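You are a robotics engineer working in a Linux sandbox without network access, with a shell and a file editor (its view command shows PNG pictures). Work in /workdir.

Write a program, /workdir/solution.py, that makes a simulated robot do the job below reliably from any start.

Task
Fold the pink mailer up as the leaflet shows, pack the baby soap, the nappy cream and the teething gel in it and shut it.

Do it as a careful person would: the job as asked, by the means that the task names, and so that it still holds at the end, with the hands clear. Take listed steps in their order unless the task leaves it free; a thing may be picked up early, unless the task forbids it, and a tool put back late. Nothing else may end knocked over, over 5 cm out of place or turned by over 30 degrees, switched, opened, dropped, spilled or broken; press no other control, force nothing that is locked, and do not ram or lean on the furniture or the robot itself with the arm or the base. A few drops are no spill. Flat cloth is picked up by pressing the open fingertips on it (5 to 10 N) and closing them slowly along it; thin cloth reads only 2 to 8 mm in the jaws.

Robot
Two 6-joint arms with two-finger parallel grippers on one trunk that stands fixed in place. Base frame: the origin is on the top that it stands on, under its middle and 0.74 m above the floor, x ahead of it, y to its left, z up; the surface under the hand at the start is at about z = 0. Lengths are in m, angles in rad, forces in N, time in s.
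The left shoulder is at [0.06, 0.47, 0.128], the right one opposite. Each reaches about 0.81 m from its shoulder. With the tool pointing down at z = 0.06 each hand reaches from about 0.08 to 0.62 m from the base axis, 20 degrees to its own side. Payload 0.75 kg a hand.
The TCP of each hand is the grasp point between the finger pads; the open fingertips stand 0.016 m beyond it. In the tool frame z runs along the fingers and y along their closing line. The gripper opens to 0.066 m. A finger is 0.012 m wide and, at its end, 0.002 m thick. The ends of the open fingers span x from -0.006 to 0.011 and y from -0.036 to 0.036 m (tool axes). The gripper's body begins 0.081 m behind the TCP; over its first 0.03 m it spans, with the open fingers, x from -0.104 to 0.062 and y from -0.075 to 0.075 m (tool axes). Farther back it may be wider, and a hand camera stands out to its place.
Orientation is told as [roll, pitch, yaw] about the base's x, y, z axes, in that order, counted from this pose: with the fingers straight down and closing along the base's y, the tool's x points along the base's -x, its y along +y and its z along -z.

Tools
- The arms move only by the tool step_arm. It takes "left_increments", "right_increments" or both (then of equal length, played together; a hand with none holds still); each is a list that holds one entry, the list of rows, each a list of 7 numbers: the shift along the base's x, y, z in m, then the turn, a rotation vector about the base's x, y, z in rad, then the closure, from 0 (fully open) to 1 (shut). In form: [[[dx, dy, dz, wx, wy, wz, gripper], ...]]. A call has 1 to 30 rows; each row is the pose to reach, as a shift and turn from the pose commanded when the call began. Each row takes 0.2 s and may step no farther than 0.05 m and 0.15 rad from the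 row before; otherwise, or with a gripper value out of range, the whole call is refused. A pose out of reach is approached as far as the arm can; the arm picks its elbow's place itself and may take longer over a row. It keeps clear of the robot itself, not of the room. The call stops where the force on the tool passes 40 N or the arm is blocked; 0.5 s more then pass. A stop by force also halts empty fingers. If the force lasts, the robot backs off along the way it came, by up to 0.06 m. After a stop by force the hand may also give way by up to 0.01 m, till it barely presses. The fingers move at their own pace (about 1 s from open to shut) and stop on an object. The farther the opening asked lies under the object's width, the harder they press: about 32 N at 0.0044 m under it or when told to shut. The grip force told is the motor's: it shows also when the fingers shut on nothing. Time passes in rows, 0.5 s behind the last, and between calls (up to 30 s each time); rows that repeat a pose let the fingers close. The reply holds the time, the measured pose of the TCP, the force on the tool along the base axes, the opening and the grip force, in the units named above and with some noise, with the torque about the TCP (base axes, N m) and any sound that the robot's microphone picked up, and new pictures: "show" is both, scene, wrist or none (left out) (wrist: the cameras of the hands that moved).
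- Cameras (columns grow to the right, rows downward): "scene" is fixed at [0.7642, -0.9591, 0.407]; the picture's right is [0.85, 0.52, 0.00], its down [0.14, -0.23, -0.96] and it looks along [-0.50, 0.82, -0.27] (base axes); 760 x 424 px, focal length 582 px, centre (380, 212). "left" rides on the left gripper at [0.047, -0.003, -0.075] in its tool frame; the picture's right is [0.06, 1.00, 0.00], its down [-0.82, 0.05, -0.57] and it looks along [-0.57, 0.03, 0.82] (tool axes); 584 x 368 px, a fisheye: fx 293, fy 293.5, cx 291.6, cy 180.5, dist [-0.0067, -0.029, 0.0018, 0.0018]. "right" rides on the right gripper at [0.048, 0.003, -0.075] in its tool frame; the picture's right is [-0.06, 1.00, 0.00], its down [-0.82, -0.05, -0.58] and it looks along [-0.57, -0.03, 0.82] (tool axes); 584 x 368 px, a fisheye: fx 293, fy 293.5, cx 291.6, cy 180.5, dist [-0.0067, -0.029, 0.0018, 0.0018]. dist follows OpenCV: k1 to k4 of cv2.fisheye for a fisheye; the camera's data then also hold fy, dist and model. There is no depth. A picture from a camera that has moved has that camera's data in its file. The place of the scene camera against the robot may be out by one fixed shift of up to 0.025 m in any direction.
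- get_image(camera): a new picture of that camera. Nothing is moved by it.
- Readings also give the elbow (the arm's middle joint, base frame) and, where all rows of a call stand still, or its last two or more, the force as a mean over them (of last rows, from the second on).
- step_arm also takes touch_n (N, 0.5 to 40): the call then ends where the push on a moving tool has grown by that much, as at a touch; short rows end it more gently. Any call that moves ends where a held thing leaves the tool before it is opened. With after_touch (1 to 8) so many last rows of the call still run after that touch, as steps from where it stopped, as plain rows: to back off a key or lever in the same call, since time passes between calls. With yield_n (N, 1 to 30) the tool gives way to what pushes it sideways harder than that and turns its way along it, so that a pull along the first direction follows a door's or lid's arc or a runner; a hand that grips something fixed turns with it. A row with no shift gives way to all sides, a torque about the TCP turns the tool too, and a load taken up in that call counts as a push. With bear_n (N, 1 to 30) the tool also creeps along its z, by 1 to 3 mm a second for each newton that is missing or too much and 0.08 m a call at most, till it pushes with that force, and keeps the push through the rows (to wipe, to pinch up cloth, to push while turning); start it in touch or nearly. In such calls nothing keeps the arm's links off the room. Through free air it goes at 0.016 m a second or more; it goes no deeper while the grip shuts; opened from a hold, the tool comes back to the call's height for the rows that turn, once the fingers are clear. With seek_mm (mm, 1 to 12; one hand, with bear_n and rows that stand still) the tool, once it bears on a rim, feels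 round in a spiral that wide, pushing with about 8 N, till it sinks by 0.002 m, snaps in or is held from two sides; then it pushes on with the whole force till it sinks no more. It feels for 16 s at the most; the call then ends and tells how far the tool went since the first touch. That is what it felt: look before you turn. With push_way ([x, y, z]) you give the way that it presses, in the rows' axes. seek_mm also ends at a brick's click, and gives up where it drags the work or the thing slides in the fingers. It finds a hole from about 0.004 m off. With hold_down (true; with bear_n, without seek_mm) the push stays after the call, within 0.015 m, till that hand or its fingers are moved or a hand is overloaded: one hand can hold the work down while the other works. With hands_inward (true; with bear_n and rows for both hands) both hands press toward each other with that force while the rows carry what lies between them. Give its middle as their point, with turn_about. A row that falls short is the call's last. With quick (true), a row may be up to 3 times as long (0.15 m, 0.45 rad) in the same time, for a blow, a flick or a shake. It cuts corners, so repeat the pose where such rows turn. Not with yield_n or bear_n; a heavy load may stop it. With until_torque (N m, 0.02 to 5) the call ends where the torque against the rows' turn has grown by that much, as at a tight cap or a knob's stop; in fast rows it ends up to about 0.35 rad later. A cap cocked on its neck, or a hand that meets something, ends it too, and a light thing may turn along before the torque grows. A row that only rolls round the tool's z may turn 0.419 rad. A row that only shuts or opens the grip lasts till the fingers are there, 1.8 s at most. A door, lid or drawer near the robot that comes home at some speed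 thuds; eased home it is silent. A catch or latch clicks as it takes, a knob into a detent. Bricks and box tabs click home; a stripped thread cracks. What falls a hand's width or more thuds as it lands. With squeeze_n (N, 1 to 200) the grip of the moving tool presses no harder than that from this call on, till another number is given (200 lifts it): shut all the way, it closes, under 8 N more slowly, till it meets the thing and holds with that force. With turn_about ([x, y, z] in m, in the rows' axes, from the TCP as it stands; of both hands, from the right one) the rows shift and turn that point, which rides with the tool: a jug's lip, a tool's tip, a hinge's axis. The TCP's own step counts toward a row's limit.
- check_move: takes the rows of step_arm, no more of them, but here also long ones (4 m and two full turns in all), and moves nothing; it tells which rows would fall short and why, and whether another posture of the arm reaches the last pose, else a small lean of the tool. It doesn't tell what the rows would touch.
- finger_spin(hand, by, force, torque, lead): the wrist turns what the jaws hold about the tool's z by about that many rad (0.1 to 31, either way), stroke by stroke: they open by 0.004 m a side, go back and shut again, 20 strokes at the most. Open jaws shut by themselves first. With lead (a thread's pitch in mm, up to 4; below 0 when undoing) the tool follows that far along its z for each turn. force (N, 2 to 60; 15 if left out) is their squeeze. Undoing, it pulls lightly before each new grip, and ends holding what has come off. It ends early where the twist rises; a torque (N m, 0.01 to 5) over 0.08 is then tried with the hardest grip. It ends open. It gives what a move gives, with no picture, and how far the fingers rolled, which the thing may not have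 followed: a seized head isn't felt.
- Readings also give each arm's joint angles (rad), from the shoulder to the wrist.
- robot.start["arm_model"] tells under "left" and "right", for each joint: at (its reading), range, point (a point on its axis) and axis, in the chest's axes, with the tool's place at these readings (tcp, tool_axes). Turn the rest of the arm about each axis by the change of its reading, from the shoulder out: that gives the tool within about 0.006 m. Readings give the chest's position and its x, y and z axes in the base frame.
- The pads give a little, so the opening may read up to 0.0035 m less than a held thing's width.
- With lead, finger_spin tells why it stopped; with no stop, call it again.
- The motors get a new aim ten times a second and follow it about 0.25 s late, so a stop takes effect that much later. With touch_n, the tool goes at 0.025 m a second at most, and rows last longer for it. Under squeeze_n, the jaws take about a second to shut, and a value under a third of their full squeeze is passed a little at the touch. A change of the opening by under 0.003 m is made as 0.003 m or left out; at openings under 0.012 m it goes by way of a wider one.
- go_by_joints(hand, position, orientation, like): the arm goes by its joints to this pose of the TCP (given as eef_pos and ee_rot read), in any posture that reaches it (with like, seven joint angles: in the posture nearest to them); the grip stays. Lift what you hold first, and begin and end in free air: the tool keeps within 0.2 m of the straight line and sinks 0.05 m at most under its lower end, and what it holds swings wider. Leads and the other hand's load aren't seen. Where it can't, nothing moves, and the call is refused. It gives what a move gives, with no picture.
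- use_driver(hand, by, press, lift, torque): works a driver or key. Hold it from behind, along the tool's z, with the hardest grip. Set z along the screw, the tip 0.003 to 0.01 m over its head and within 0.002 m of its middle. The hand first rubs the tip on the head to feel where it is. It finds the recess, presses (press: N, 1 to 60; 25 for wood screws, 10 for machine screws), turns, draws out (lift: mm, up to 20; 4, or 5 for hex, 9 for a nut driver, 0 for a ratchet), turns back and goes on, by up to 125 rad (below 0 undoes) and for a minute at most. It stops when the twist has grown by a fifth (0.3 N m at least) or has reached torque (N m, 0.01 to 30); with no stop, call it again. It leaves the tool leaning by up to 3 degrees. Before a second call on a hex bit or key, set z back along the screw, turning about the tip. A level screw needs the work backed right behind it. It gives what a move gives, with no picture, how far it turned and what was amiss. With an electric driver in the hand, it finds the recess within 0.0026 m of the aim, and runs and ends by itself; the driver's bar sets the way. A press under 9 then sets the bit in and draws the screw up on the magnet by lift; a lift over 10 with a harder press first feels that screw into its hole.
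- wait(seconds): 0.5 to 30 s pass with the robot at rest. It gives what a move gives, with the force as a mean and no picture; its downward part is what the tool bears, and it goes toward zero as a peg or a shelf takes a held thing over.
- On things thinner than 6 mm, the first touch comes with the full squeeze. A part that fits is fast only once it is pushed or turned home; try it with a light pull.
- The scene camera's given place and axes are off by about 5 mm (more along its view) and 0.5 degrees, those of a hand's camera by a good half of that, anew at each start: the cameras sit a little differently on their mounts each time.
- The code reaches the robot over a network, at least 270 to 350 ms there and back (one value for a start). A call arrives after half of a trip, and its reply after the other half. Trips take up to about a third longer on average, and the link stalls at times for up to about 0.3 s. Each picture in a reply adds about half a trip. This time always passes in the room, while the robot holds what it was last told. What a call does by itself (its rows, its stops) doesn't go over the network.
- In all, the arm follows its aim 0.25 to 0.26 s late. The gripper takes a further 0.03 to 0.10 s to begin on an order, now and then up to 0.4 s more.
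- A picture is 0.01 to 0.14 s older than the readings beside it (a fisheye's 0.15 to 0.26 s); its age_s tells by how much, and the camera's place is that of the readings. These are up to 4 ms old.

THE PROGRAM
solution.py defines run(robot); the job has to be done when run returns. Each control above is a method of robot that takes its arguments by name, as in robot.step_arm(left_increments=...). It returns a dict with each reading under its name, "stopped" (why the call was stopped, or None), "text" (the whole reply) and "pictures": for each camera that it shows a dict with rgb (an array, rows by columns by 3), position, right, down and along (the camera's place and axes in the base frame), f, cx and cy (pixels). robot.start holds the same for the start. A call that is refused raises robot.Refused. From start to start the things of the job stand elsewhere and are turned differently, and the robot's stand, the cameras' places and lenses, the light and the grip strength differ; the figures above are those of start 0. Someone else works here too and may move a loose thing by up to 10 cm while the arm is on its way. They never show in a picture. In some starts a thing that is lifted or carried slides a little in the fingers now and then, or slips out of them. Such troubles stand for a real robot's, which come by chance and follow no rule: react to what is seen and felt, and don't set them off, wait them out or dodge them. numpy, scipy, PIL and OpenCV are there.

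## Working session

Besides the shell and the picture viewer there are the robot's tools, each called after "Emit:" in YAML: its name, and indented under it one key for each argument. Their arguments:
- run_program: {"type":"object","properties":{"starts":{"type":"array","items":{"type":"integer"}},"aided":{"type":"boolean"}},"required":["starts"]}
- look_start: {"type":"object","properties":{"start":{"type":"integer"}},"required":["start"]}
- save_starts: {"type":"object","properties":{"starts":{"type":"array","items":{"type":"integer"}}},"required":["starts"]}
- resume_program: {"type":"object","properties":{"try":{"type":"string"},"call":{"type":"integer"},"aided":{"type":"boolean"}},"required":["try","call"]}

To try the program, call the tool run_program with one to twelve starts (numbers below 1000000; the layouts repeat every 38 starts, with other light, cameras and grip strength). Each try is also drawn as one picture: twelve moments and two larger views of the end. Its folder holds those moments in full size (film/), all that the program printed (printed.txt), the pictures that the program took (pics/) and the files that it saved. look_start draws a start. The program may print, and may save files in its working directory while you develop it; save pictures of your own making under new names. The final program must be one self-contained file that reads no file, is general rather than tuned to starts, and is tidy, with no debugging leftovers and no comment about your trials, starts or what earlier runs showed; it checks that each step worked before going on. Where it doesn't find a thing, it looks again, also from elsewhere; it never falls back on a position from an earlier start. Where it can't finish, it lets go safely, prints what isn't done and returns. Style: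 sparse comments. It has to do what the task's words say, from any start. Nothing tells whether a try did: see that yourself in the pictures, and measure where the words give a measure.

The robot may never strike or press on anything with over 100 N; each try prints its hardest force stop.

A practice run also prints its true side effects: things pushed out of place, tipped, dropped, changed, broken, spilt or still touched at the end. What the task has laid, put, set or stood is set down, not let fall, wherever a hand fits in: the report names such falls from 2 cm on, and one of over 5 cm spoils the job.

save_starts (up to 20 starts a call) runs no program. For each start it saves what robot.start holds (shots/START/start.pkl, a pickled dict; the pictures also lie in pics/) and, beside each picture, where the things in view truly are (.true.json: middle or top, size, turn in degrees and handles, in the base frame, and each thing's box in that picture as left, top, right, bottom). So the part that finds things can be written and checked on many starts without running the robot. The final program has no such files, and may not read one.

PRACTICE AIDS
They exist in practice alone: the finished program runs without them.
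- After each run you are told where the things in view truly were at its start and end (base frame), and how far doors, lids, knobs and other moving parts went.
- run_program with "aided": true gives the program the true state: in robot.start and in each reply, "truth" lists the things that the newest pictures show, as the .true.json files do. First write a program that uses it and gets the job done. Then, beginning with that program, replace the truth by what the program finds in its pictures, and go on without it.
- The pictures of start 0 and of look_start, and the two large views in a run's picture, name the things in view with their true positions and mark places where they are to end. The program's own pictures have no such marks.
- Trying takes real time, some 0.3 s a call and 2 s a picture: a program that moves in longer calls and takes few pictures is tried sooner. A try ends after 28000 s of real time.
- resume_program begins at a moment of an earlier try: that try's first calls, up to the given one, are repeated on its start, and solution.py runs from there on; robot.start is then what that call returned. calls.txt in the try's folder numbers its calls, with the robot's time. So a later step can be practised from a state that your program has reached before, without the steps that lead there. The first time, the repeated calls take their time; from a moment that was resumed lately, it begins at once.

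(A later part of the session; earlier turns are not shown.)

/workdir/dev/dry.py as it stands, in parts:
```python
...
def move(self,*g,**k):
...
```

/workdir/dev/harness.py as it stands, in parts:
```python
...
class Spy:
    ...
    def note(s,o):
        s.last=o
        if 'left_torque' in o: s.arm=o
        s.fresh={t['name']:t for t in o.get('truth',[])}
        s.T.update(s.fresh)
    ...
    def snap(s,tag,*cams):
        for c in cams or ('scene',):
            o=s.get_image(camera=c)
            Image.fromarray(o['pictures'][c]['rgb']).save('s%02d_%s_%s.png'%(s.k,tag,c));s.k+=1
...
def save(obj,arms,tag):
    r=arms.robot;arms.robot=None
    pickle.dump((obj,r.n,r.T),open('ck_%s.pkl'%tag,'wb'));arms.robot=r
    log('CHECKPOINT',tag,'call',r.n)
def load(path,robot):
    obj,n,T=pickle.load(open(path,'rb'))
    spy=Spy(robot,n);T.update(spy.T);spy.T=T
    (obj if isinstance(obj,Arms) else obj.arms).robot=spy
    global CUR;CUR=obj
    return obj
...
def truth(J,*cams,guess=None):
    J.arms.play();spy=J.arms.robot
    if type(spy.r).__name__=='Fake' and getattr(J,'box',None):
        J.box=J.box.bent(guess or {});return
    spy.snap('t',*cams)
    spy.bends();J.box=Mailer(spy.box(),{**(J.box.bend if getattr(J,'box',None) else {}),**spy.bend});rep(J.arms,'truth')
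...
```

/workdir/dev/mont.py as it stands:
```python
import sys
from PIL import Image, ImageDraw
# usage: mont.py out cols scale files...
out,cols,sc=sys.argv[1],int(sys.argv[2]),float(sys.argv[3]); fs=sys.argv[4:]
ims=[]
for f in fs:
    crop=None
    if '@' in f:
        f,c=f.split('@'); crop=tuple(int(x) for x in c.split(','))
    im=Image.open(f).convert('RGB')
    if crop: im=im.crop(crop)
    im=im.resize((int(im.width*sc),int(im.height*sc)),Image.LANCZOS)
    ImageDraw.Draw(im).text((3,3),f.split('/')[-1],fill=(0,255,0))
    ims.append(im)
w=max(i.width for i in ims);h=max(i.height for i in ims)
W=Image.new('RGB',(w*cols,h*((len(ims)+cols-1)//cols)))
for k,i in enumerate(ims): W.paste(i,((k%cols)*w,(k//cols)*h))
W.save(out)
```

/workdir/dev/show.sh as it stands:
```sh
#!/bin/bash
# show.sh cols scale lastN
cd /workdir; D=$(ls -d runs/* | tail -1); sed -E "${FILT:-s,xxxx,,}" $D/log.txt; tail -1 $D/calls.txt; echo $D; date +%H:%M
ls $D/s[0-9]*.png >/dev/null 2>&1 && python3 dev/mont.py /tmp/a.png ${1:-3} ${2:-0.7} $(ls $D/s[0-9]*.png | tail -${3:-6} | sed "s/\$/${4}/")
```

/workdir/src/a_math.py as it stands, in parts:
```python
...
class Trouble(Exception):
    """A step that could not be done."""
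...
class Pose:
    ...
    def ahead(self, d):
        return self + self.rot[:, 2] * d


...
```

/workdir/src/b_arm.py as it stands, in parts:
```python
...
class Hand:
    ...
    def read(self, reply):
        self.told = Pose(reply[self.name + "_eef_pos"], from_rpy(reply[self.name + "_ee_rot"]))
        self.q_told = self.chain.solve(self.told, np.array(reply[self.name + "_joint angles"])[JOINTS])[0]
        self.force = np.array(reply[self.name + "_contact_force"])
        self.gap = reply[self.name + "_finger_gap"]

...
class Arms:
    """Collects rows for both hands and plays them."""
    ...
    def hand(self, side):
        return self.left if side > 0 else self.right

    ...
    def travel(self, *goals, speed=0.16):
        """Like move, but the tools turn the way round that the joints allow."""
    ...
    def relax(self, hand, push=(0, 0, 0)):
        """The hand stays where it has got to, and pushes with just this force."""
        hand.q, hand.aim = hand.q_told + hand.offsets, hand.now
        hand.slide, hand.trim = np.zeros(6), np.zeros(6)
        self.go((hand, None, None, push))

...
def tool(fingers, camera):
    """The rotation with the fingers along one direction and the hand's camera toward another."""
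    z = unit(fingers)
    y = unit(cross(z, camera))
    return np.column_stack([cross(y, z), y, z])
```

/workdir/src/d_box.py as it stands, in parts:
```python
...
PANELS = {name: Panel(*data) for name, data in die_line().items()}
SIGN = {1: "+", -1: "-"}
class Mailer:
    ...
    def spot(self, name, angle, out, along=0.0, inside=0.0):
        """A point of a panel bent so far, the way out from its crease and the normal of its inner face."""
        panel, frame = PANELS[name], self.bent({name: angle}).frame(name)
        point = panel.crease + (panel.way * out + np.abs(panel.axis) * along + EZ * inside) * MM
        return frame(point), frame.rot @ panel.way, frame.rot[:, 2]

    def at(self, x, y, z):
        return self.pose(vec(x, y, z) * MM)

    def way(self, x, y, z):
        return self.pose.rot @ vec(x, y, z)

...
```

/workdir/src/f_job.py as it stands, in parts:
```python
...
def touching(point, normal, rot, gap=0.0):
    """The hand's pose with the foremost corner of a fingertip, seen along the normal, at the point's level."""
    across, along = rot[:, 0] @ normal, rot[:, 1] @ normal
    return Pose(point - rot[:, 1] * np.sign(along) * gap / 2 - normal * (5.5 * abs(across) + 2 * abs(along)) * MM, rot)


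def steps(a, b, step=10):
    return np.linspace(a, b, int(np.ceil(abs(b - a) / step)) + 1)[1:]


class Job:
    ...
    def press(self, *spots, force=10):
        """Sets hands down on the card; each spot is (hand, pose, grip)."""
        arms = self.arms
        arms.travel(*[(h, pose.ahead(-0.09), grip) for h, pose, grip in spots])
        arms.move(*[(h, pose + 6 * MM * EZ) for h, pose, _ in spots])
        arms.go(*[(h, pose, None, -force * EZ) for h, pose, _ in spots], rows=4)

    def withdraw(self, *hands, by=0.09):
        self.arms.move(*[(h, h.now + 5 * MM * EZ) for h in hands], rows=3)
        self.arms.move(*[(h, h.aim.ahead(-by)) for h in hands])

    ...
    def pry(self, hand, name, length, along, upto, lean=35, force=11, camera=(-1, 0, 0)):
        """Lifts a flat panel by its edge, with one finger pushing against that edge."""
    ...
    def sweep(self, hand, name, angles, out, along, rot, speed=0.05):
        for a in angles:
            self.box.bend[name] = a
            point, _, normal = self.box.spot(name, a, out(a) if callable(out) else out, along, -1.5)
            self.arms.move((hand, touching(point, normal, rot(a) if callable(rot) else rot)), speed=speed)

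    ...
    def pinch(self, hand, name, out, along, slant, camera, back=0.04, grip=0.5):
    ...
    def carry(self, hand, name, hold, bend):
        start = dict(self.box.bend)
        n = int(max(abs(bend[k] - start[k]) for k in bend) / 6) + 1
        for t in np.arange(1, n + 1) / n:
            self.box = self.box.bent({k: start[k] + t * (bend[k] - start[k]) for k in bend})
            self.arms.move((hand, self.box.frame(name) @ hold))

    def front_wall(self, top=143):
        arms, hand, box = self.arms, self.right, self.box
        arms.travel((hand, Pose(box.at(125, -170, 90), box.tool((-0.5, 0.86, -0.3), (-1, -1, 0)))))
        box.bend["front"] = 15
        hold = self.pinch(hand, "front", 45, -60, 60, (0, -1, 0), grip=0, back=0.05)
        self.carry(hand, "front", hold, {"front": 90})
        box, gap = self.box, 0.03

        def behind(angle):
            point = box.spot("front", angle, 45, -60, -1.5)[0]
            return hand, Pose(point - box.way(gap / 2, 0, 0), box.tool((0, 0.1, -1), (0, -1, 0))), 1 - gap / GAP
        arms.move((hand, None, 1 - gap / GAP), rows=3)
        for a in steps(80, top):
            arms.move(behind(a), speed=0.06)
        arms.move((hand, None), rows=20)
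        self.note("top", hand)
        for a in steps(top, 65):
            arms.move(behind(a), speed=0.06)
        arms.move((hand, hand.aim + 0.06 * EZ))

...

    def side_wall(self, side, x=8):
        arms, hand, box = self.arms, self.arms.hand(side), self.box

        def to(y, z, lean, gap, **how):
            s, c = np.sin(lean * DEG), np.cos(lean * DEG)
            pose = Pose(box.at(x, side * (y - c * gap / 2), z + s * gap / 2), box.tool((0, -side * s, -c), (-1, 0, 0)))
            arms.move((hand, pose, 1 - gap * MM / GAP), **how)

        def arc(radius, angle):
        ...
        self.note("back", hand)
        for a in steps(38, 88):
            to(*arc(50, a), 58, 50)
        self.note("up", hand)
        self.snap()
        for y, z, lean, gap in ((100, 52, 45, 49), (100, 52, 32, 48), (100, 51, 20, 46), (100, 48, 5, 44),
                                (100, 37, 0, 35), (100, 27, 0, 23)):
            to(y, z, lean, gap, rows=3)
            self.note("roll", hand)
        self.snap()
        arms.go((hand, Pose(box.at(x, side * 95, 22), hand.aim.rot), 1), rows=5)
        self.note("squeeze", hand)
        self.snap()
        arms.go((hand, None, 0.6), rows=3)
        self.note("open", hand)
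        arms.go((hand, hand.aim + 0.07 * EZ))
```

```bash
cd /workdir && grep -E "1[45][0-9]" runs/0[01]*/printed.txt runs/0[01]*/log.txt 2>/dev/null | grep -iE "(front|F|B)[=: ']+1[45]" | cut -c6-220 | head; grep -n "157" runs/*/log.txt runs/*/printed.txt | cut -c1-200 | head; tail -22 runs/016_start19/log.txt | cut -c1-160; for r in 021 022 023; do grep -E "top|B=" runs/${r}_start19/log.txt | cut -c1-170 | head -14; done
```

```text
016_start19/log.txt:top165 box(296,-95,2) y11.3 t0 F=144 fe-=-17 fe+=-17 (4,-1,18)
016_start19/log.txt:top165 box(296,-95,2) y11.3 t0 F=146 fe-=-25 fe+=-25 (3,-3,18)
[37] truth box(297,-95,2) y11.3 t0 F=54
top110 box(297,-94,2) y11.4 t0 F=104 (6,3,-1)
rel box(297,-94,2) y11.4 t0 F=56 (-5,-2,2)
top110 box(297,-94,2) y11.3 t0 F=104 (5,2,1)
rel box(296,-94,2) y11.4 t0 F=58 (-5,-1,1)
top130 box(296,-95,2) y11.4 t0 F=122 (6,2,2)
rel box(296,-95,2) y11.4 t0 F=66 (-4,-3,1)
top150 box(296,-95,2) y11.3 t0 F=136 fe-=-3 fe+=-3 (6,3,4)
rel box(296,-95,2) y11.3 t0 F=75 (-5,-2,0)
top165 box(296,-95,2) y11.3 t0 F=144 fe-=-17 fe+=-17 (4,-1,18)
rel box(296,-95,2) y11.3 t0 F=80 fe-=-8 fe+=-8 (-4,-2,1)
top165 box(296,-95,2) y11.3 t0 F=146 fe-=-25 fe+=-25 (3,-3,18)
rel box(296,-95,2) y11.3 t0 F=94 fe-=-37 fe+=-37 (-4,-2,2)
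CHECKPOINT front call 67
[60] carry r@(-165,-103,89) e(-1.8,-0.5,-1.6) F(-2,-1,-1) g1.8 | box(306,-92,9) y13.6 t3 B=16 w-=53 lid=14
[71] truth box(306,-93,2) y13.6 B=80
[77] pinch r@(100,-61,14) e(2.0,-0.3,1.1) F(-2,-1,1) g2.6 | box(307,-93,4) y14.1 t1 B=81 F=13
[78] carry r@(45,-60,48) e(0.4,-0.6,3.2) F(1,-1,3) g2.6 | box(306,-93,2) y13.6 B=80 F=102
[79] carry r@(73,-60,45) e(1.1,-0.8,1.6) F(-4,-1,3) g2.6 | box(306,-93,2) y13.8 B=81 F=68
[80] off r@(93,-59,95) e(1.2,0.5,0.9) F(1,1,-2) g46.6 | box(306,-93,2) y13.8 B=81 F=55
[82] top r@(46,-54,33) e(6.0,-5.1,3.3) F(5,1,1) g0.0 | box(289,-100,2) y8.8 B=79 F=112
[84] truth box(289,-100,2) y9.1 B=79 F=63
[86] front ear- r@(48,-83,49) e(4.1,-4.0,-0.7) F(-1,-2,0) g0.0 | box(289,-100,3) y9.1 t1 B=80 F=61 fe-=125
   [87] stops so far: 1, the hardest at 44 N
   [87] stopped in row 27 (right hand): the force on the tool passed its limit at 44 N (the readings are from after the stop); the commanded pose is now the measured onegrep: runs/022_start19/log.txt: No such file or directory
```

```bash
cd /workdir && cat > solution.py <<'E'
import sys; sys.path[:0]=['/workdir/src','/workdir/dev']
from harness import *
@guarded
def run(robot):
    J=load('/workdir/runs/018_start19/ck_lidhold.pkl',robot);A=J.arms;spy=A.robot;L,R=A.hands
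    truth(J)
    self=J;arms, hand, box = self.arms, self.right, self.box
    arms.travel((hand, Pose(box.at(125, -170, 90), box.tool((-0.5, 0.86, -0.3), (-1, -1, 0)))))
    box.bend["front"] = 15
    hold = self.pinch(hand, "front", 45, -60, 60, (0, -1, 0), grip=0, back=0.05)
    self.carry(hand, "front", hold, {"front": 90})
    J.note('90',hand,L)
    box, gap = self.box, 0.04
    def behind(angle):
        point = box.spot("front", angle, 47, -60, -1.5)[0]
        return hand, Pose(point - box.way(gap / 2, 0, 0), box.tool((0, 0.1, -1), (0, -1, 0))), 1 - gap / GAP
    arms.move((hand, None, 1 - gap / GAP), rows=3);J.note('open',hand)
    arms.move(behind(80), speed=0.06);truth(J,guess={'front':80});box=J.box
    for a in (*steps(80, 160),*steps(160,100,20)):
        arms.move(behind(a), speed=0.06);J.note('a%d'%a,hand)
        if a==130: J.snap('scene','right','left')
        if np.linalg.norm(hand.force)>25: break
    for a in steps(a, 75): arms.move(behind(a), speed=0.06)
    arms.move((hand, hand.aim + 0.06 * EZ))
    truth(J);save(J,A,'front')
E
python3 dev/dry.py 2>&1 | grep -v '^  ' | tail -30
```

```text
resume 018_start19 29 last: CHECKPOINT front call 52
```

Emit:
resume_program:
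  try: "018_start19"
  call: 29
  aided: true

```text
start 19: the program ran to its end; ended at 97 s after 26 calls; force stops 0; side effects: gift box lid is still touched; picture: runs/030_start19/film.png
truly, at the start (base frame, m): pink mailer middle [0.192, -0.014, 0.002], turned 110.0 degrees; baby soap middle [0.185, 0.296, 0.014], turned 98.0 degrees; pink mailer inside top [0.189, -0.015, 0.003], turned 110.0 degrees; nappy cream middle [0.104, 0.284, 0.014], turned 98.0 degrees; teething gel middle [0.025, 0.273, 0.013], turned 98.0 degrees; pink mailer front wall middle [0.274, 0.016, 0.002], turned to 0.0 degrees (shut 90.0, open 0.0); pink mailer left front ear middle [0.314, -0.097, 0.002], turned to -0.0 degrees (shut 90.0, open 0.0); pink mailer right front ear middle [0.232, 0.128, 0.002], turned to -0.0 degrees (shut 90.0, open 0.0); pink mailer left outer wall middle [0.237, -0.135, 0.002], turned to -0.0 degrees (shut 90.0, open 0.0); pink mailer left wall top middle [0.248, -0.167, 0.002], turned to 0.0 degrees (shut 90.0, open 0.0); pink mailer right outer wall middle [0.148, 0.107, 0.002], turned to -0.0 degrees (shut 90.0, open 0.0); pink mailer back wall middle [0.111, -0.044, 0.002], turned to -0.0 degrees (shut 90.0, open 0.0); pink mailer left inner wall middle [0.26, -0.198, 0.002], turned to 0.0 degrees (shut 90.0, open 0.0); pink mailer right wall top middle [0.137, 0.139, 0.002], turned to 0.0 degrees (shut 90.0, open 0.0); pink mailer left back ear middle [0.153, -0.156, 0.002], turned to 0.0 degrees (shut 90.0, open 0.0); pink mailer right back ear middle [0.071, 0.069, 0.002], turned to 0.0 degrees (shut 90.0, open 0.0)
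truly, at the end (base frame, m): pink mailer middle [0.301, -0.095, 0.002], turned 102.0 degrees; baby soap middle [0.185, 0.296, 0.014], turned 98.0 degrees; pink mailer inside top [0.297, -0.096, 0.003], turned 102.0 degrees; nappy cream middle [0.104, 0.284, 0.014], turned 98.0 degrees; teething gel middle [0.025, 0.273, 0.013], turned 98.0 degrees; pink mailer right lid wing middle [0.108, -0.025, 0.002], turned to 0.5 degrees (shut 90.0, open 0.0); pink mailer lid middle [0.132, -0.131, 0.002], turned to 0.1 degrees (shut 90.0, open 0.0); pink mailer right back ear middle [0.192, 0.004, 0.002], turned to 0.2 degrees (shut 90.0, open 0.0); pink mailer back wall middle [0.215, -0.114, 0.002], turned to 0.1 degrees (shut 90.0, open 0.0); pink mailer front wall middle [0.364, -0.082, 0.031], turned to 74.4 degrees (shut 90.0, open 0.0); pink mailer left front ear middle [0.389, -0.199, 0.03], turned to -1.0 degrees (shut 90.0, open 0.0); pink mailer tuck flap middle [0.052, -0.149, 0.002], turned to 0.0 degrees (shut 90.0, open 0.0); pink mailer left outer wall middle [0.328, -0.222, 0.002], turned to -0.0 degrees (shut 90.0, open 0.0); pink mailer left wall top middle [0.335, -0.255, 0.002], turned to 0.2 degrees (shut 90.0, open 0.0); pink mailer right outer wall middle [0.274, 0.031, 0.002], turned to 0.0 degrees (shut 90.0, open 0.0); pink mailer left lid wing middle [0.154, -0.239, 0.002], turned to 0.1 degrees (shut 90.0, open 0.0)
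truly, parts that move: pink mailer front wall turns from 90 (shut) to 0 (open) degrees: 0 at the start, 0 to 137.5 on the way, 74.4 at the end; pink mailer left front ear turns from 90 (shut) to 0 (open) degrees: -0 at the start, -1.9 to 0.1 on the way, -1 at the end; pink mailer right front ear turns from 90 (shut) to 0 (open) degrees: -0 at the start, -0 to 0.1 on the way, 0.1 at the end; pink mailer left outer wall turns from 90 (shut) to 0 (open) degrees: -0 at the start, -0 to -0 on the way, -0 at the end; pink mailer left wall top turns from 90 (shut) to 0 (open) degrees: 0 at the start, 0 to 0.2 on the way, 0.2 at the end; pink mailer right outer wall turns from 90 (shut) to 0 (open) degrees: -0 at the start, -0 to 0.1 on the way, 0 at the end; pink mailer back wall turns from 90 (shut) to 0 (open) degrees: -0 at the start, -0.1 to 3.9 on the way, 0.1 at the end; pink mailer left inner wall turns from 90 (shut) to 0 (open) degrees: 0 at the start, 0 to 0.1 on the way, 0.1 at the end
```

```bash
cd /workdir && bash dev/show.sh 2 0.9 4 @0,0,584,368
```

```text
[30] truth box(302,-93,2) y13.0 
[35] pinch r@(99,-61,14) e(-1.0,-0.5,0.7) F(-2,1,0) g2.4 | box(302,-93,3) y13.0 t2 F=10
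[36] 90 r@(58,-60,48) e(1.6,0.2,1.4) F(3,0,0) g2.4 | l@(-164,60,9) e(1.3,-1.1,4.1) F(0,2,21) g51.7 | box(302,-93,2) y13.1 F=86
[37] open r@(58,-61,48) e(1.7,-1.0,1.3) F(3,0,-1) g40.3 | box(302,-93,6) y13.1 t3 F=64
[39] truth box(301,-93,8) y12.9 t5 B=4 F=67
[40] a90 r@(44,-65,50) e(6.1,-5.0,1.3) F(6,2,0) g40.5 | box(301,-93,7) y12.9 t5 B=4 F=76
[41] a100 r@(38,-65,50) e(7.7,-4.7,2.4) F(6,3,0) g40.6 | box(301,-93,7) y13.0 t5 B=4 F=83
[42] a110 r@(32,-65,49) e(9.0,-6.0,2.5) F(7,1,2) g40.6 | box(301,-94,6) y12.4 t4 B=4 F=91
[43] a120 r@(25,-65,46) e(9.5,-6.3,3.0) F(7,0,2) g40.6 | box(301,-95,5) y12.4 t3 B=3 F=103
[44] a130 r@(19,-65,41) e(10.5,-6.5,2.3) F(6,0,0) g40.6 | box(301,-95,3) y12.3 t2 F=113
[48] a140 r@(12,-65,35) e(9.7,-6.4,2.0) F(6,0,1) g40.6 | box(301,-95,2) y12.3 F=125
[49] a150 r@(8,-64,30) e(10.2,-5.5,3.8) F(5,0,3) g40.5 | box(301,-95,2) y12.0 F=135
[50] a160 r@(9,-63,27) e(14.0,-4.4,7.8) F(3,-1,13) g40.5 | box(301,-95,2) y12.0 F=138
[51] a140 r@(10,-60,37) e(6.7,-2.4,4.1) F(3,0,-1) g40.3 | box(301,-95,2) y11.8 F=127
[52] a120 r@(21,-60,44) e(4.2,-2.8,0.9) F(0,-1,0) g40.3 | box(301,-95,2) y11.8 t1 F=110
[53] a100 r@(34,-59,48) e(2.4,-1.9,0.1) F(-2,-2,-1) g40.2 | box(301,-95,3) y11.8 t1 F=92
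[55] truth box(301,-95,2) y11.9 F=74
CHECKPOINT front call 55
55 97.1 s get_image
runs/030_start19
10:00
```

View /tmp/a.png

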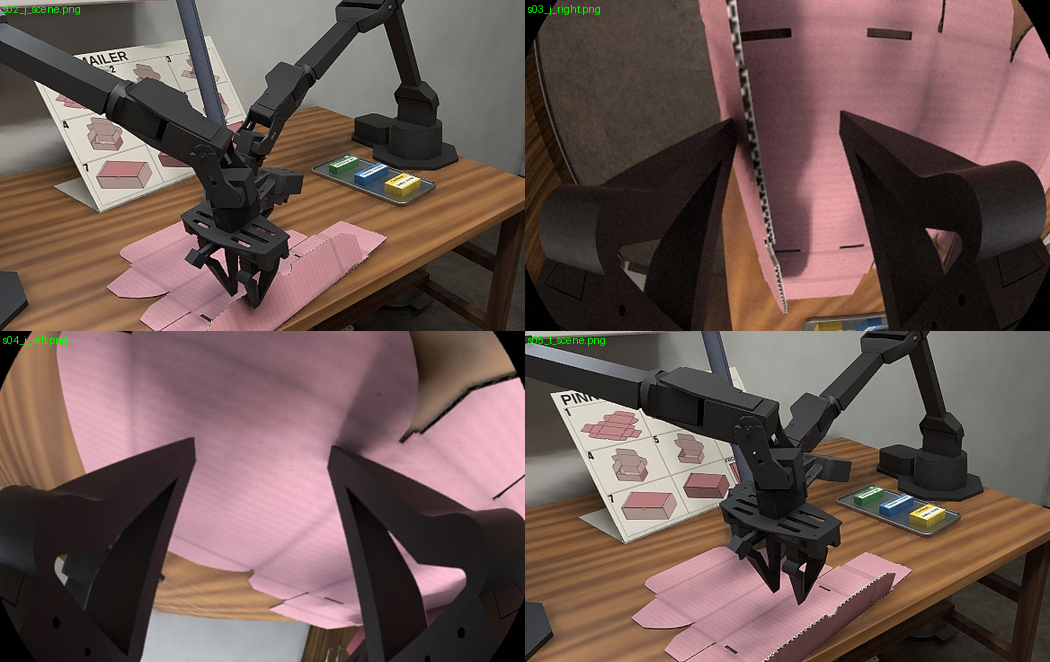

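```bash
cd /workdir && cat > solution.py <<'E'
import sys; sys.path[:0]=['/workdir/src','/workdir/dev']
from harness import *
@guarded
def run(robot):
    J=load('/workdir/runs/030_start19/ck_front.pkl',robot);A=J.arms;spy=A.robot;L,R=A.hands
    truth(J)
    self=J;arms, hand, box = self.arms, self.right, self.box
    gap=0.03
    def behind(angle,f=3):
        point,_,n = box.spot("front", angle, 51, -35, -1.5)
        rot=box.tool((-0.35, 0, -1), (0, -1, 0));y=rot[:,1]*np.sign(rot[2,1])
        return hand, Pose(point + y*gap/2, rot), 1 - gap / GAP, f*n
    p=behind(62);arms.move((hand,p[1]+0.05*EZ,p[2]))
    for f in (14,22,30):
        for a in steps(52, 135): arms.move(behind(a), speed=0.08)
        J.note('135',hand)
        for g in (8,f*.7,f,f,f,f):
            arms.relax(hand,g*box.spot('front',150,1)[2]);J.note('f%d'%g,hand)
        arms.relax(hand,hand.push*.5);arms.relax(hand,hand.push*.3)
        for a in steps(135, 62): arms.move(behind(a,0), speed=0.08)
        J.note('rel',hand)
    arms.move((hand, hand.aim + 0.06 * EZ))
    truth(J);save(J,A,'front')
E
python3 dev/dry.py 2>&1 | grep -v '^  ' | tail -3
```

```text
FAKE hands 4 | before [85] rel r@(71,-
FAKE right finger/table=1finger/back=0 finger/lid=0 | before [85] rel r@(71,-
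resume 030_start19 55 last: CHECKPOINT front call 86
```

Emit:
resume_program:
  try: "030_start19"
  call: 55
  aided: true

```text
start 19: the program ran to its end; ended at 143 s after 33 calls; force stops 0; side effects: gift box lid is still touched; picture: runs/031_start19/film.png
truly, at the start (base frame, m): pink mailer middle [0.192, -0.014, 0.002], turned 110.0 degrees; baby soap middle [0.185, 0.296, 0.014], turned 98.0 degrees; pink mailer inside top [0.189, -0.015, 0.003], turned 110.0 degrees; nappy cream middle [0.104, 0.284, 0.014], turned 98.0 degrees; teething gel middle [0.025, 0.273, 0.013], turned 98.0 degrees; pink mailer front wall middle [0.274, 0.016, 0.002], turned to 0.0 degrees (shut 90.0, open 0.0); pink mailer left front ear middle [0.314, -0.097, 0.002], turned to -0.0 degrees (shut 90.0, open 0.0); pink mailer right front ear middle [0.232, 0.128, 0.002], turned to -0.0 degrees (shut 90.0, open 0.0); pink mailer left outer wall middle [0.237, -0.135, 0.002], turned to -0.0 degrees (shut 90.0, open 0.0); pink mailer left wall top middle [0.248, -0.167, 0.002], turned to 0.0 degrees (shut 90.0, open 0.0); pink mailer right outer wall middle [0.148, 0.107, 0.002], turned to -0.0 degrees (shut 90.0, open 0.0); pink mailer back wall middle [0.111, -0.044, 0.002], turned to -0.0 degrees (shut 90.0, open 0.0); pink mailer left inner wall middle [0.26, -0.198, 0.002], turned to 0.0 degrees (shut 90.0, open 0.0); pink mailer right wall top middle [0.137, 0.139, 0.002], turned to 0.0 degrees (shut 90.0, open 0.0); pink mailer left back ear middle [0.153, -0.156, 0.002], turned to 0.0 degrees (shut 90.0, open 0.0); pink mailer right back ear middle [0.071, 0.069, 0.002], turned to 0.0 degrees (shut 90.0, open 0.0)
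truly, at the end (base frame, m): pink mailer middle [0.3, -0.097, 0.002], turned 101.0 degrees; baby soap middle [0.185, 0.296, 0.014], turned 98.0 degrees; pink mailer inside top [0.296, -0.098, 0.003], turned 101.0 degrees; nappy cream middle [0.104, 0.284, 0.014], turned 98.0 degrees; teething gel middle [0.025, 0.273, 0.013], turned 98.0 degrees; pink mailer right lid wing middle [0.108, -0.024, 0.002], turned to 0.5 degrees (shut 90.0, open 0.0); pink mailer lid middle [0.131, -0.131, 0.002], turned to 0.1 degrees (shut 90.0, open 0.0); pink mailer right back ear middle [0.192, 0.003, 0.002], turned to 0.3 degrees (shut 90.0, open 0.0); pink mailer back wall middle [0.214, -0.114, 0.002], turned to -0.1 degrees (shut 90.0, open 0.0); pink mailer front wall middle [0.357, -0.085, 0.032], turned to 85.6 degrees (shut 90.0, open 0.0); pink mailer tuck flap middle [0.051, -0.148, 0.002], turned to 0.0 degrees (shut 90.0, open 0.0); pink mailer left front ear middle [0.394, -0.196, 0.03], turned to -32.8 degrees (shut 90.0, open 0.0); pink mailer right front ear middle [0.347, 0.031, 0.03], turned to -32.8 degrees (shut 90.0, open 0.0); pink mailer right outer wall middle [0.274, 0.029, 0.002], turned to 0.0 degrees (shut 90.0, open 0.0); pink mailer left lid wing middle [0.152, -0.239, 0.002], turned to 0.1 degrees (shut 90.0, open 0.0); pink mailer left outer wall middle [0.325, -0.224, 0.002], turned to -0.0 degrees (shut 90.0, open 0.0)
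truly, parts that move: pink mailer front wall turns from 90 (shut) to 0 (open) degrees: 0 at the start, 0 to 159.2 on the way, 85.6 at the end; pink mailer left front ear turns from 90 (shut) to 0 (open) degrees: -0 at the start, -67 to 0.1 on the way, -32.8 at the end; pink mailer right front ear turns from 90 (shut) to 0 (open) degrees: -0 at the start, -67 to 0.1 on the way, -32.8 at the end; pink mailer left outer wall turns from 90 (shut) to 0 (open) degrees: -0 at the start, -0.1 to -0 on the way, -0 at the end; pink mailer left wall top turns from 90 (shut) to 0 (open) degrees: 0 at the start, 0 to 0.2 on the way, 0.2 at the end; pink mailer right outer wall turns from 90 (shut) to 0 (open) degrees: -0 at the start, -0 to 0.1 on the way, 0 at the end; pink mailer back wall turns from 90 (shut) to 0 (open) degrees: -0 at the start, -0.1 to 3.9 on the way, -0.1 at the end; pink mailer left inner wall turns from 90 (shut) to 0 (open) degrees: 0 at the start, 0 to 0.1 on the way, 0.1 at the end
```

```bash
cd /workdir && bash dev/show.sh 2 0.9 1
```

```text
[56] truth box(301,-95,2) y11.9 F=74
[57] 135 r@(8,-36,43) e(0.8,-1.0,-0.6) F(6,3,1) g30.1 | box(301,-95,2) y11.8 t1 F=134
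[58] f8 r@(7,-36,42) e(-0.6,-0.1,-0.8) F(2,-1,2) g30.1 | box(301,-96,2) y11.9 t1 F=135
[59] f9 r@(7,-36,40) e(-1.2,-0.1,-1.9) F(6,2,4) g30.1 | box(300,-96,2) y12.1 F=137
[60] f14 r@(5,-36,39) e(-1.1,-0.3,-1.0) F(7,1,5) g30.2 | box(300,-96,2) y12.1 F=138 fe+=-4 fe-=-4
[61] f14 r@(5,-36,38) e(-0.9,0.0,-0.9) F(6,2,6) g30.2 | box(300,-96,2) y11.7 F=140 fe+=-6 fe-=-6
[62] f14 r@(4,-36,38) e(-0.6,-0.2,-0.9) F(6,2,7) g30.2 | box(300,-96,2) y11.7 F=141 fe+=-8 fe-=-8
[63] f14 r@(4,-36,37) e(-0.5,0.0,-0.5) F(4,0,7) g30.1 | box(300,-96,2) y11.8 F=142 fe+=-10 fe-=-10
[66] rel r@(69,-33,52) e(0.6,0.6,1.3) F(-3,-2,0) g29.8 | box(300,-96,2) y11.8 F=83
[67] 135 r@(8,-33,44) e(-0.2,0.8,0.7) F(5,3,2) g29.9 | box(300,-96,2) y11.8 F=133
[68] f8 r@(7,-34,44) e(-1.5,-0.2,-0.4) F(1,-2,1) g29.9 | box(300,-96,2) y11.8 F=134
[69] f15 r@(4,-34,41) e(-2.8,-0.5,-2.4) F(7,2,5) g30.2 | box(300,-97,2) y11.8 F=138
[70] f22 r@(1,-34,39) e(-2.2,-0.1,-2.4) F(10,3,13) g30.2 | box(300,-97,2) y11.8 F=142 fe+=-7 fe-=-7
[71] f22 r@(0,-33,37) e(-1.7,0.2,-2.0) F(9,1,14) g30.2 | box(300,-97,2) y11.6 F=145 fe+=-15 fe-=-15
[72] f22 r@(-1,-33,35) e(-1.1,0.0,-1.7) F(12,3,15) g30.2 | box(300,-97,2) y11.6 F=147 fe+=-21 fe-=-21
[73] f22 r@(-2,-34,34) e(-0.9,-0.4,-1.2) F(9,1,15) g30.2 | box(300,-97,2) y11.6 F=149 fe+=-26 fe-=-26
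[76] rel r@(70,-33,52) e(0.5,0.3,1.2) F(-4,-2,0) g29.8 | box(300,-97,2) y11.5 F=86 fe+=-12 fe-=-12
[77] 135 r@(8,-33,43) e(-0.9,0.9,-1.0) F(5,3,1) g29.8 | box(300,-97,2) y11.4 F=134 fe+=-12 fe-=-12
[78] f8 r@(7,-33,42) e(-0.9,0.2,-0.4) F(3,1,1) g29.9 | box(300,-97,2) y11.4 F=135 fe+=-12 fe-=-12
[79] f21 r@(2,-33,37) e(-5.0,0.0,-5.4) F(7,1,9) g30.1 | box(300,-97,2) y11.4 F=144 fe+=-14 fe-=-14
[80] f30 r@(0,-32,34) e(-2.0,0.2,-2.7) F(15,3,19) g30.6 | box(300,-97,2) y11.4 F=148 fe+=-22 fe-=-22
[81] f30 r@(-1,-32,32) e(-1.4,0.1,-2.0) F(14,0,22) g30.6 | box(300,-97,2) y11.4 F=150 fe+=-30 fe-=-30
[82] f30 r@(-2,-32,31) e(-0.8,-0.1,-1.4) F(12,2,22) g30.4 | box(300,-97,2) y11.2 F=152 fe+=-38 fe-=-38
[83] f30 r@(-3,-32,28) e(-1.4,0.1,-2.5) F(13,2,20) g30.2 | box(300,-97,2) y11.2 F=156 fe+=-51 fe-=-51
[86] rel r@(69,-33,51) e(0.2,0.3,0.3) F(-3,-3,0) g29.8 | box(300,-97,2) y11.4 F=86 fe+=-33 fe-=-33
[88] truth box(300,-97,2) y11.4 F=86 fe+=-33 fe-=-33
CHECKPOINT front call 88
88 143.0 s get_image
runs/031_start19
10:04
```

```bash
cd /workdir && python3 - <<'E'
s=open('src/f_job.py').read()
a=s.index('    def front_wall')
b=s.index('    def side_wall')
s=s[:a]+'''    def crease(self, hand, name, along, rot, start, gap=0.0, top=153):
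        """Bends a raised wall far over, so that it springs back to upright."""
        arms, box = self.arms, self.box

        def behind(angle, force):
            point, _, normal = box.spot(name, angle, 50, along, -1.5)
            jaws = rot(angle)[:, 1]
            pose = Pose(point + jaws * np.sign(jaws @ normal) * gap / 2, rot(angle)) if gap else touching(point, normal, rot(angle))
            return hand, pose, 1 - gap / GAP, force * normal
        for a in steps(start, 135):
            arms.move(behind(a, 3 * (a > 85)), speed=0.08)
        self.note("135", hand)
        low = behind(top, 0)[1].p[2]
        for force in [8, 16] + [24] * 14:
            arms.relax(hand, behind(top, force)[3])
            if hand.now.p[2] < low:
                break
        self.note("top", hand)
        arms.relax(hand, hand.push * 0.4)
        for a in steps(150, 70):
            arms.move(behind(a, 0), speed=0.06)

    def front_wall(self):
        arms, hand, box = self.arms, self.right, self.box
        arms.travel((hand, Pose(box.at(125, -170, 90), box.tool((-0.5, 0.86, -0.3), (-1, -1, 0)))))
        box.bend["front"] = 15
        hold = self.pinch(hand, "front", 45, -60, 60, (0, -1, 0), grip=0, back=0.05)
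        self.carry(hand, "front", hold, {"front": 90})
        arms.move((hand, None, 0.3), rows=3)
        self.crease(hand, "front", -45, lambda a: box.tool((-0.35, 0, -1), (0, -1, 0)), 50, 0.045)
        arms.move((hand, hand.aim + 0.06 * EZ))

    def back_wall(self):
        arms, hand = self.arms, self.right
        self.box.bend["wing-"] = 55
        hold = self.pinch(hand, "wing-", 34, -3, 5, (-1, 0, 0), back=0.035, grip=0.15)
        self.carry(hand, "wing-", hold, {"back": 25})
        self.carry(hand, "wing-", hold, {"back": 90, "wing-": 0})
        self.carry(hand, "wing-", hold, {"back": 135, "wing-": -30})
        arms.move((hand, None), rows=10)
        self.note("top", hand)
        self.carry(hand, "wing-", hold, {"back": 76, "wing-": 0})
        arms.move((hand, None, 0.1), rows=5)
        arms.move((hand, hand.aim.ahead(-0.06)))

    def back_crease(self):
        arms, hand, box = self.arms, self.right, self.box

        def rot(a):
            lean = np.interp(a, [65, 135], [70, 15]) * DEG
            return box.tool((np.sin(lean), 0, -np.cos(lean)), (0, -1, 0))
        arms.move((hand, hand.aim + box.way(-0.06, -0.03, 0), 1))
        arms.travel((hand, Pose(box.at(-150, -200, 80), rot(0))))
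        arms.move((hand, Pose(box.at(-130, -60, 50), rot(0))))
        self.crease(hand, "back", -50, rot, 50)
        arms.move((hand, Pose(box.at(-120, -60, 50), rot(0))))
        arms.move((hand, Pose(box.at(-140, -200, 100), rot(0))))

    def ears(self, side, top=134):
        arms, hand, box = self.arms, self.arms.hand(side), self.box
        for name in ("front ear" + SIGN[side], "back ear" + SIGN[side]):
            end = np.sign(PANELS[name].crease[0])

            def rot(a):
                return box.tool((np.interp(a, [20, 100], [-0.3, -0.1] if end > 0 else [-0.3 * (side > 0), -0.6]), -side, -1.1), (-1, 0, 0))
            start = Pose(box.spot(name, min(box.bend[name], 0) - 28, 50, -8 * end)[0], rot(0))
            arms.travel((hand, start.ahead(-0.07), 1))
            arms.move((hand, start))
            self.sweep(hand, name, steps(box.bend[name] - 15, top, 15), 42, -10 * end, rot, speed=0.08)
            arms.move((hand, None), rows=10)
            self.note(name, hand)
            self.sweep(hand, name, steps(top, 60, 20), 42, -10 * end, rot, speed=0.06)
            arms.move((hand, hand.aim.ahead(-0.09)))

'''+s[b:]
s=s.replace('''            self.note("roll", hand)
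''','''            self.note("roll", hand)
            if hand.now.p[2] - hand.aim.p[2] > 0.008 and hand.force[2] > 10:
                raise Trouble("jam")
''')
open('src/f_job.py','w').write(s)
s=open('dev/fake.py').read()
s+='''
def relax(self,hand,push=(0,0,0)): self.go((hand,None,None,push))
Arms.relax=relax
'''
open('dev/fake.py','w').write(s)
E
cat > solution.py <<'E'
import sys; sys.path[:0]=['/workdir/src','/workdir/dev']
from harness import *
@guarded
def run(robot):
    J=load('/workdir/runs/018_start19/ck_lidhold.pkl',robot);A=J.arms;spy=A.robot;L,R=A.hands
    truth(J)
    J.front_wall();truth(J,guess={'front':90,'front ear+':-20,'front ear-':-20});b=J.box
    A.travel((R,Pose(b.at(-100,-170,110),b.tool((0,0.4,-0.9),(-1,0,0)))))
    J.pry(R,'wing-',51.4,8,85);truth(J,guess={'wing-':45});b=J.box
    J.withdraw(L)
    J.press((L,touching(b.at(-5,190,3),-EZ,b.tool((0,-0.5,-1),(0,1,0))),0),force=12)
    truth(J);J.back_wall();truth(J,guess={'back':70});save(J,A,'back')
    J.back_crease();truth(J,guess={'back':90,'back ear+':-20,'back ear-':-20});save(J,A,'walls')
    J.ears(-1);truth(J);b=J.box
    J.press((R,touching(b.at(-10,-190,3),-EZ,b.tool((0,0.4,-1),(0,-1,0))),0),force=12)
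    J.withdraw(L)
    J.ears(1);truth(J);b=J.box
    J.withdraw(R)
    J.press((L,touching(b.at(12,55,3),-EZ,b.tool((0,-0.36,-1),(-1,0,0))),1),force=14)
    truth(J);save(J,A,'ears')
    J.pry(R,'top-',66.7,5,85);truth(J)
    save(J,A,'pried')
    J.side_wall(-1);truth(J)
    save(J,A,'side')
E
python3 dev/dry.py 2>&1 | grep -v '^  ' | tail -30
```

```text
FAKE right finger/back=0 finger/lid=0 rail/lid=0 | before [63] 135 r@(-17,
FAKE right finger/lid=0 rail/lid=0 motor/tuck=0 finger/back=0 | before [63] 135 r@(-17,
FAKE right finger/lid=0 rail/lid=0 fish/lid=0 fish/wing-=0 | before [63] 135 r@(-17,
FAKE right finger/lid=0 rail/lid=0 bulk/lid=0 motor/tuck=0 | before [63] 135 r@(-17,
FAKE right rail/lid=0 bulk/lid=0 bulk/tuck=0 motor/lid=0 | before [63] 135 r@(-17,
FAKE right rail/lid=0 motor/lid=0 motor/tuck=0 | before [63] 135 r@(-17,
FAKE right rail/lid=0 | before [79] top r@(-14,
FAKE right rail/lid=0 | before CHECKPOINT walls
FAKE right rail/lid=0 motor/lid=0 motor/tuck=0 | before CHECKPOINT walls
FAKE right rail/lid=0 bulk/lid=0 bulk/tuck=0 motor/lid=0 | before CHECKPOINT walls
FAKE right finger/lid=0 rail/lid=0 fish/lid=0 fish/wing-=0 | before CHECKPOINT walls
FAKE right finger/back=0 finger/lid=0 rail/lid=0 motor/lid=0 | before CHECKPOINT walls
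FAKE right finger/back=0 finger/lid=0 rail/lid=0 rail/tuck=0 | before CHECKPOINT walls
FAKE right finger/lid=0 rail/lid=0 rail/tuck=0 finger/back=1 | before CHECKPOINT walls
FAKE right finger/lid=0 rail/lid=0 rail/tuck=0 | before CHECKPOINT walls
FAKE right rail/lid=0 finger/lid=1 | before CHECKPOINT walls
FAKE right finger/wing-=0 bulk/lid=0 bulk/tuck=0 rail/wing-=0 | before [84] front ear- 
FAKE right rail/lid=0 rail/wing-=0 | before [84] front ear- 
FAKE right finger/front ear-=0 | before [84] front ear- 
FAKE right finger/back ear-=0 rail/wing-=1 | before [86] back ear- r
FAKE right rail/wing-=0 | before [86] back ear- r
FAKE right finger/front ear-=0 | before [86] back ear- r
FAKE right finger/front ear-=0 | before [90] front ear+ 
FAKE left finger/front ear+=0 | before [90] front ear+ 
FAKE left finger/back ear+=0 rail/wing+=0 | before [92] back ear+ l
FAKE left finger/back ear+=0 | before [92] back ear+ l
FAKE left finger/front ear+=0 | before [92] back ear+ l
FAKE left finger/front ear+=1 | before CHECKPOINT ears 
FAKE right finger/front ear-=0 | before [118] open r@(9,
resume 018_start19 29 last: CHECKPOINT side call 119
```

```bash
cd /workdir && python3 - <<'E'
s=open('src/f_job.py').read()
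s=s.replace('''            arms.move(behind(a, 3 * (a > 85)), speed=0.08)
''','''            box.bend[name] = max(a, box.bend[name])
            arms.move(behind(a, 3 * (a > 85)), speed=0.08)
''').replace('''            arms.move(behind(a, 0), speed=0.06)
''','''            box.bend[name] = max(a, 90)
            arms.move(behind(a, 0), speed=0.06)
''').replace('''box.at(-140, -200, 100), rot(0))))
''','''box.at(-130, -270, 100), rot(0))))
        arms.travel((hand, Pose(box.at(-100, -230, 100), box.tool((0, 1, -1), (-1, 0, 0)))))
''').replace('''("front ear" + SIGN[side], "back ear" + SIGN[side])''','''("back ear" + SIGN[side], "front ear" + SIGN[side])''').replace('-0.6]), -side, -1.1)','-0.6]), -side, -0.85)')
s=s.replace("            self.box.bend[name] = a\n            point, _, normal = self.box.spot(name, a, out(a)","            self.box.bend[name] = a\n            point, _, normal = self.box.spot(name, a, out(a)")
s=s.replace('''            arms.move((hand, hand.aim.ahead(-0.09)))

    def side''','''            box.bend[name] = 74
            arms.move((hand, hand.aim.ahead(-0.09)))

    def side''')
open('src/f_job.py','w').write(s)
E
python3 dev/dry.py 2>&1 | grep -v '^  ' | tail -30
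```

```text
FAKE right finger/wing-=0 rail/lid=0 rail/wing-=0 | before [63] 135 r@(-17,
FAKE right rail/wing-=0 motor/lid=0 motor/tuck=0 motor/wing-=0 | before [63] 135 r@(-17,
FAKE right bulk/lid=0 | before [63] 135 r@(-17,
FAKE right rail/table=2 | before [63] 135 r@(-17,
FAKE right bulk/wing-=0 | before CHECKPOINT walls
FAKE short right [ 213.2 -374.2  108.1] (2.10,-0.74,3.09,-1.13,1.50,0.83) | before CHECKPOINT walls
FAKE right finger/back ear-=0 | before [84] back ear- r
FAKE right finger/front ear-=0 | before [86] front ear- 
FAKE left finger/back ear+=0 | before [91] back ear+ l
FAKE left finger/front ear+=0 | before [93] front ear+ 
FAKE right finger/front ear-=0 | before [115] roll r@(8,
FAKE right finger/front ear-=0 | before [117] squeeze r@
FAKE right finger/front ear-=1 | before [119] open r@(9,
resume 018_start19 29 last: CHECKPOINT side call 120
```

```bash
cd /workdir && python3 - <<'E'
s=open('src/f_job.py').read()
a=s.index('        arms.move((hand, hand.aim + box.way(-0.06, -0.03, 0), 1))')
b=s.index('    def ears')
s=s[:a]+'''        beside = box.tool((0.3, 0.3, -1), (-1, -0.3, 0))
        arms.move((hand, Pose(box.at(-110, -215, 110), beside), 1))
        arms.move((hand, Pose(box.at(-160, -160, 80), beside)))
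        arms.move((hand, Pose(box.at(-140, -50, 55), rot(0))))
        self.crease(hand, "back", -40, rot, 50)
        arms.move((hand, Pose(box.at(-120, -60, 55), rot(100))))
        arms.move((hand, Pose(box.at(-160, -160, 80), beside)))
        arms.move((hand, Pose(box.at(-110, -215, 110), beside)))

'''+s[b:]
s=s.replace("[65, 135], [70, 15]","[65, 135], [65, 15]")
open('src/f_job.py','w').write(s)
E
python3 dev/dry.py 2>&1 | grep -v '^  ' | tail -30
```

```text
FAKE right rail/lid=0 | before CHECKPOINT walls
FAKE right finger/back ear-=0 | before [83] back ear- r
FAKE right finger/front ear-=0 | before [85] front ear- 
FAKE left finger/back ear+=0 | before [90] back ear+ l
FAKE left finger/front ear+=0 | before [92] front ear+ 
FAKE right finger/front ear-=0 | before [114] roll r@(8,
FAKE right finger/front ear-=0 | before [116] squeeze r@
FAKE right finger/front ear-=1 | before [118] open r@(9,
resume 018_start19 29 last: CHECKPOINT side call 119
```

```bash
cd /workdir && sed -i 's/\[65, 135\], \[65, 15\]/[65, 90, 135], [68, 56, 18]/' src/f_job.py && python3 dev/dry.py 2>&1 | grep -v '^  ' | grep -v 'finger/.*ear' | tail -30
```

```text
resume 018_start19 29 last: CHECKPOINT side call 119
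```

Emit:
resume_program:
  try: "018_start19"
  call: 29
  aided: true

```text
start 19: the program ran to its end; ended at 190 s after 59 calls; force stops 1, the hardest at 44 N; side effects: gift box right inner is still touched; picture: runs/032_start19/film.png
truly, at the start (base frame, m): pink mailer middle [0.192, -0.014, 0.002], turned 110.0 degrees; baby soap middle [0.185, 0.296, 0.014], turned 98.0 degrees; pink mailer inside top [0.189, -0.015, 0.003], turned 110.0 degrees; nappy cream middle [0.104, 0.284, 0.014], turned 98.0 degrees; teething gel middle [0.025, 0.273, 0.013], turned 98.0 degrees; pink mailer front wall middle [0.274, 0.016, 0.002], turned to 0.0 degrees (shut 90.0, open 0.0); pink mailer left front ear middle [0.314, -0.097, 0.002], turned to -0.0 degrees (shut 90.0, open 0.0); pink mailer right front ear middle [0.232, 0.128, 0.002], turned to -0.0 degrees (shut 90.0, open 0.0); pink mailer left outer wall middle [0.237, -0.135, 0.002], turned to -0.0 degrees (shut 90.0, open 0.0); pink mailer left wall top middle [0.248, -0.167, 0.002], turned to 0.0 degrees (shut 90.0, open 0.0); pink mailer right outer wall middle [0.148, 0.107, 0.002], turned to -0.0 degrees (shut 90.0, open 0.0); pink mailer back wall middle [0.111, -0.044, 0.002], turned to -0.0 degrees (shut 90.0, open 0.0); pink mailer left inner wall middle [0.26, -0.198, 0.002], turned to 0.0 degrees (shut 90.0, open 0.0); pink mailer right wall top middle [0.137, 0.139, 0.002], turned to 0.0 degrees (shut 90.0, open 0.0); pink mailer left back ear middle [0.153, -0.156, 0.002], turned to 0.0 degrees (shut 90.0, open 0.0); pink mailer right back ear middle [0.071, 0.069, 0.002], turned to 0.0 degrees (shut 90.0, open 0.0)
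truly, at the end (base frame, m): pink mailer middle [0.298, -0.101, 0.002], turned 100.0 degrees; baby soap middle [0.185, 0.296, 0.014], turned 98.0 degrees; pink mailer inside top [0.294, -0.101, 0.003], turned 100.0 degrees; nappy cream middle [0.104, 0.284, 0.014], turned 98.0 degrees; teething gel middle [0.025, 0.273, 0.013], turned 98.0 degrees; pink mailer right inner wall middle [0.264, 0.093, 0.002], turned to 0.2 degrees (shut 90.0, open 0.0); pink mailer right wall top middle [0.27, 0.06, 0.002], turned to -0.2 degrees (shut 90.0, open 0.0); pink mailer left back ear middle [0.234, -0.233, 0.002], turned to 0.1 degrees (shut 90.0, open 0.0); pink mailer right outer wall middle [0.276, 0.026, 0.002], turned to 0.0 degrees (shut 90.0, open 0.0); pink mailer left wall top middle [0.326, -0.261, 0.002], turned to 0.2 degrees (shut 90.0, open 0.0); pink mailer left inner wall middle [0.331, -0.294, 0.002], turned to 0.1 degrees (shut 90.0, open 0.0); pink mailer left outer wall middle [0.32, -0.228, 0.002], turned to 0.0 degrees (shut 90.0, open 0.0); pink mailer right front ear middle [0.339, 0.028, 0.03], turned to -0.7 degrees (shut 90.0, open 0.0); pink mailer right back ear middle [0.193, 0.003, 0.002], turned to 0.2 degrees (shut 90.0, open 0.0); pink mailer left lid wing middle [0.146, -0.238, 0.005], turned to 9.6 degrees (shut 90.0, open 0.0); pink mailer left front ear middle [0.38, -0.208, 0.03], turned to -0.7 degrees (shut 90.0, open 0.0)
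truly, parts that move: pink mailer front wall turns from 90 (shut) to 0 (open) degrees: 0 at the start, 0 to 141.5 on the way, 79.1 at the end; pink mailer left front ear turns from 90 (shut) to 0 (open) degrees: -0 at the start, -11.5 to 0.1 on the way, -0.7 at the end; pink mailer right front ear turns from 90 (shut) to 0 (open) degrees: -0 at the start, -0.8 to 0.1 on the way, -0.7 at the end; pink mailer left outer wall turns from 90 (shut) to 0 (open) degrees: -0 at the start, -0 to -0 on the way, 0 at the end; pink mailer left wall top turns from 90 (shut) to 0 (open) degrees: 0 at the start, 0 to 0.2 on the way, 0.2 at the end; pink mailer right outer wall turns from 90 (shut) to 0 (open) degrees: -0 at the start, -0 to -0 on the way, 0 at the end; pink mailer back wall turns from 90 (shut) to 0 (open) degrees: -0 at the start, -0.1 to 5.3 on the way, -0 at the end; pink mailer left inner wall turns from 90 (shut) to 0 (open) degrees: 0 at the start, 0 to 0.1 on the way, 0.1 at the end
```

```bash
cd /workdir && bash dev/show.sh 3 0.9 9 @60,60,560,400
```

```text
[30] truth box(302,-93,2) y13.0 
[35] pinch r@(101,-60,14) e(1.4,0.5,1.0) F(-3,-1,2) g2.6 | box(302,-93,3) y13.0 t2 F=10
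[37] 135 r@(13,-46,46) e(7.3,-5.8,0.8) F(8,1,0) g44.6 | box(299,-98,6) y11.3 t5 B=4 F=124
[41] top r@(8,-46,32) e(-1.1,0.2,-1.7) F(7,-1,18) g43.8 | box(299,-100,2) y10.2 F=141 fe-=-7
[44] truth box(299,-100,2) y10.2 F=79
[60] pry r@(-179,-122,14) e(-0.1,0.4,0.1) F(-1,-6,0) g39.8 | box(299,-100,2) y10.3 
[62] pry85 r@(-182,-81,57) e(-3.9,-5.4,-8.1) F(0,-1,1) g39.2 | box(298,-101,2) y10.0 w-=12
[64] truth box(298,-101,2) y10.0 w-=12
[66] truth box(298,-100,2) y10.0 F=78 w-=12
[71] pinch r@(-187,-107,30) e(-0.5,-0.5,0.3) F(1,1,-1) g0.0 | box(298,-100,2) y10.0 F=78 w-=10
[73] top r@(22,-118,109) e(-1.5,-1.0,3.3) F(0,0,-1) g0.0 | box(298,-100,2) y10.0 F=79
[75] truth box(298,-100,2) y9.9 F=79 w-=10
CHECKPOINT back call 75
[78] 135 r@(-16,-46,43) e(6.6,-6.0,4.4) F(-2,-2,0) g0.0 | box(298,-100,2) y9.9 F=79
[82] top r@(2,-86,20) e(5.2,-12.9,-7.9) F(0,0,1) g0.0 | box(298,-100,2) y9.9 F=79
[86] truth box(298,-100,2) y9.9 F=79 w-=10
CHECKPOINT walls call 86
   [87] stops so far: 1, the hardest at 44 N
   [87] stopped in row 12 (right hand): the force on the tool passed its limit at 44 N (the readings are from after the stop); the commanded pose is now the measured one
TROUBLE a move was stopped: stopped in row 12 (right hand): the force on the tool passed its limit at 44 N (the readings are from after the stop); the commanded pose is now the measured one
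[88] truth box(298,-101,2) y9.9 F=79 w-=10
88 190.0 s get_image
runs/032_start19
10:10
```

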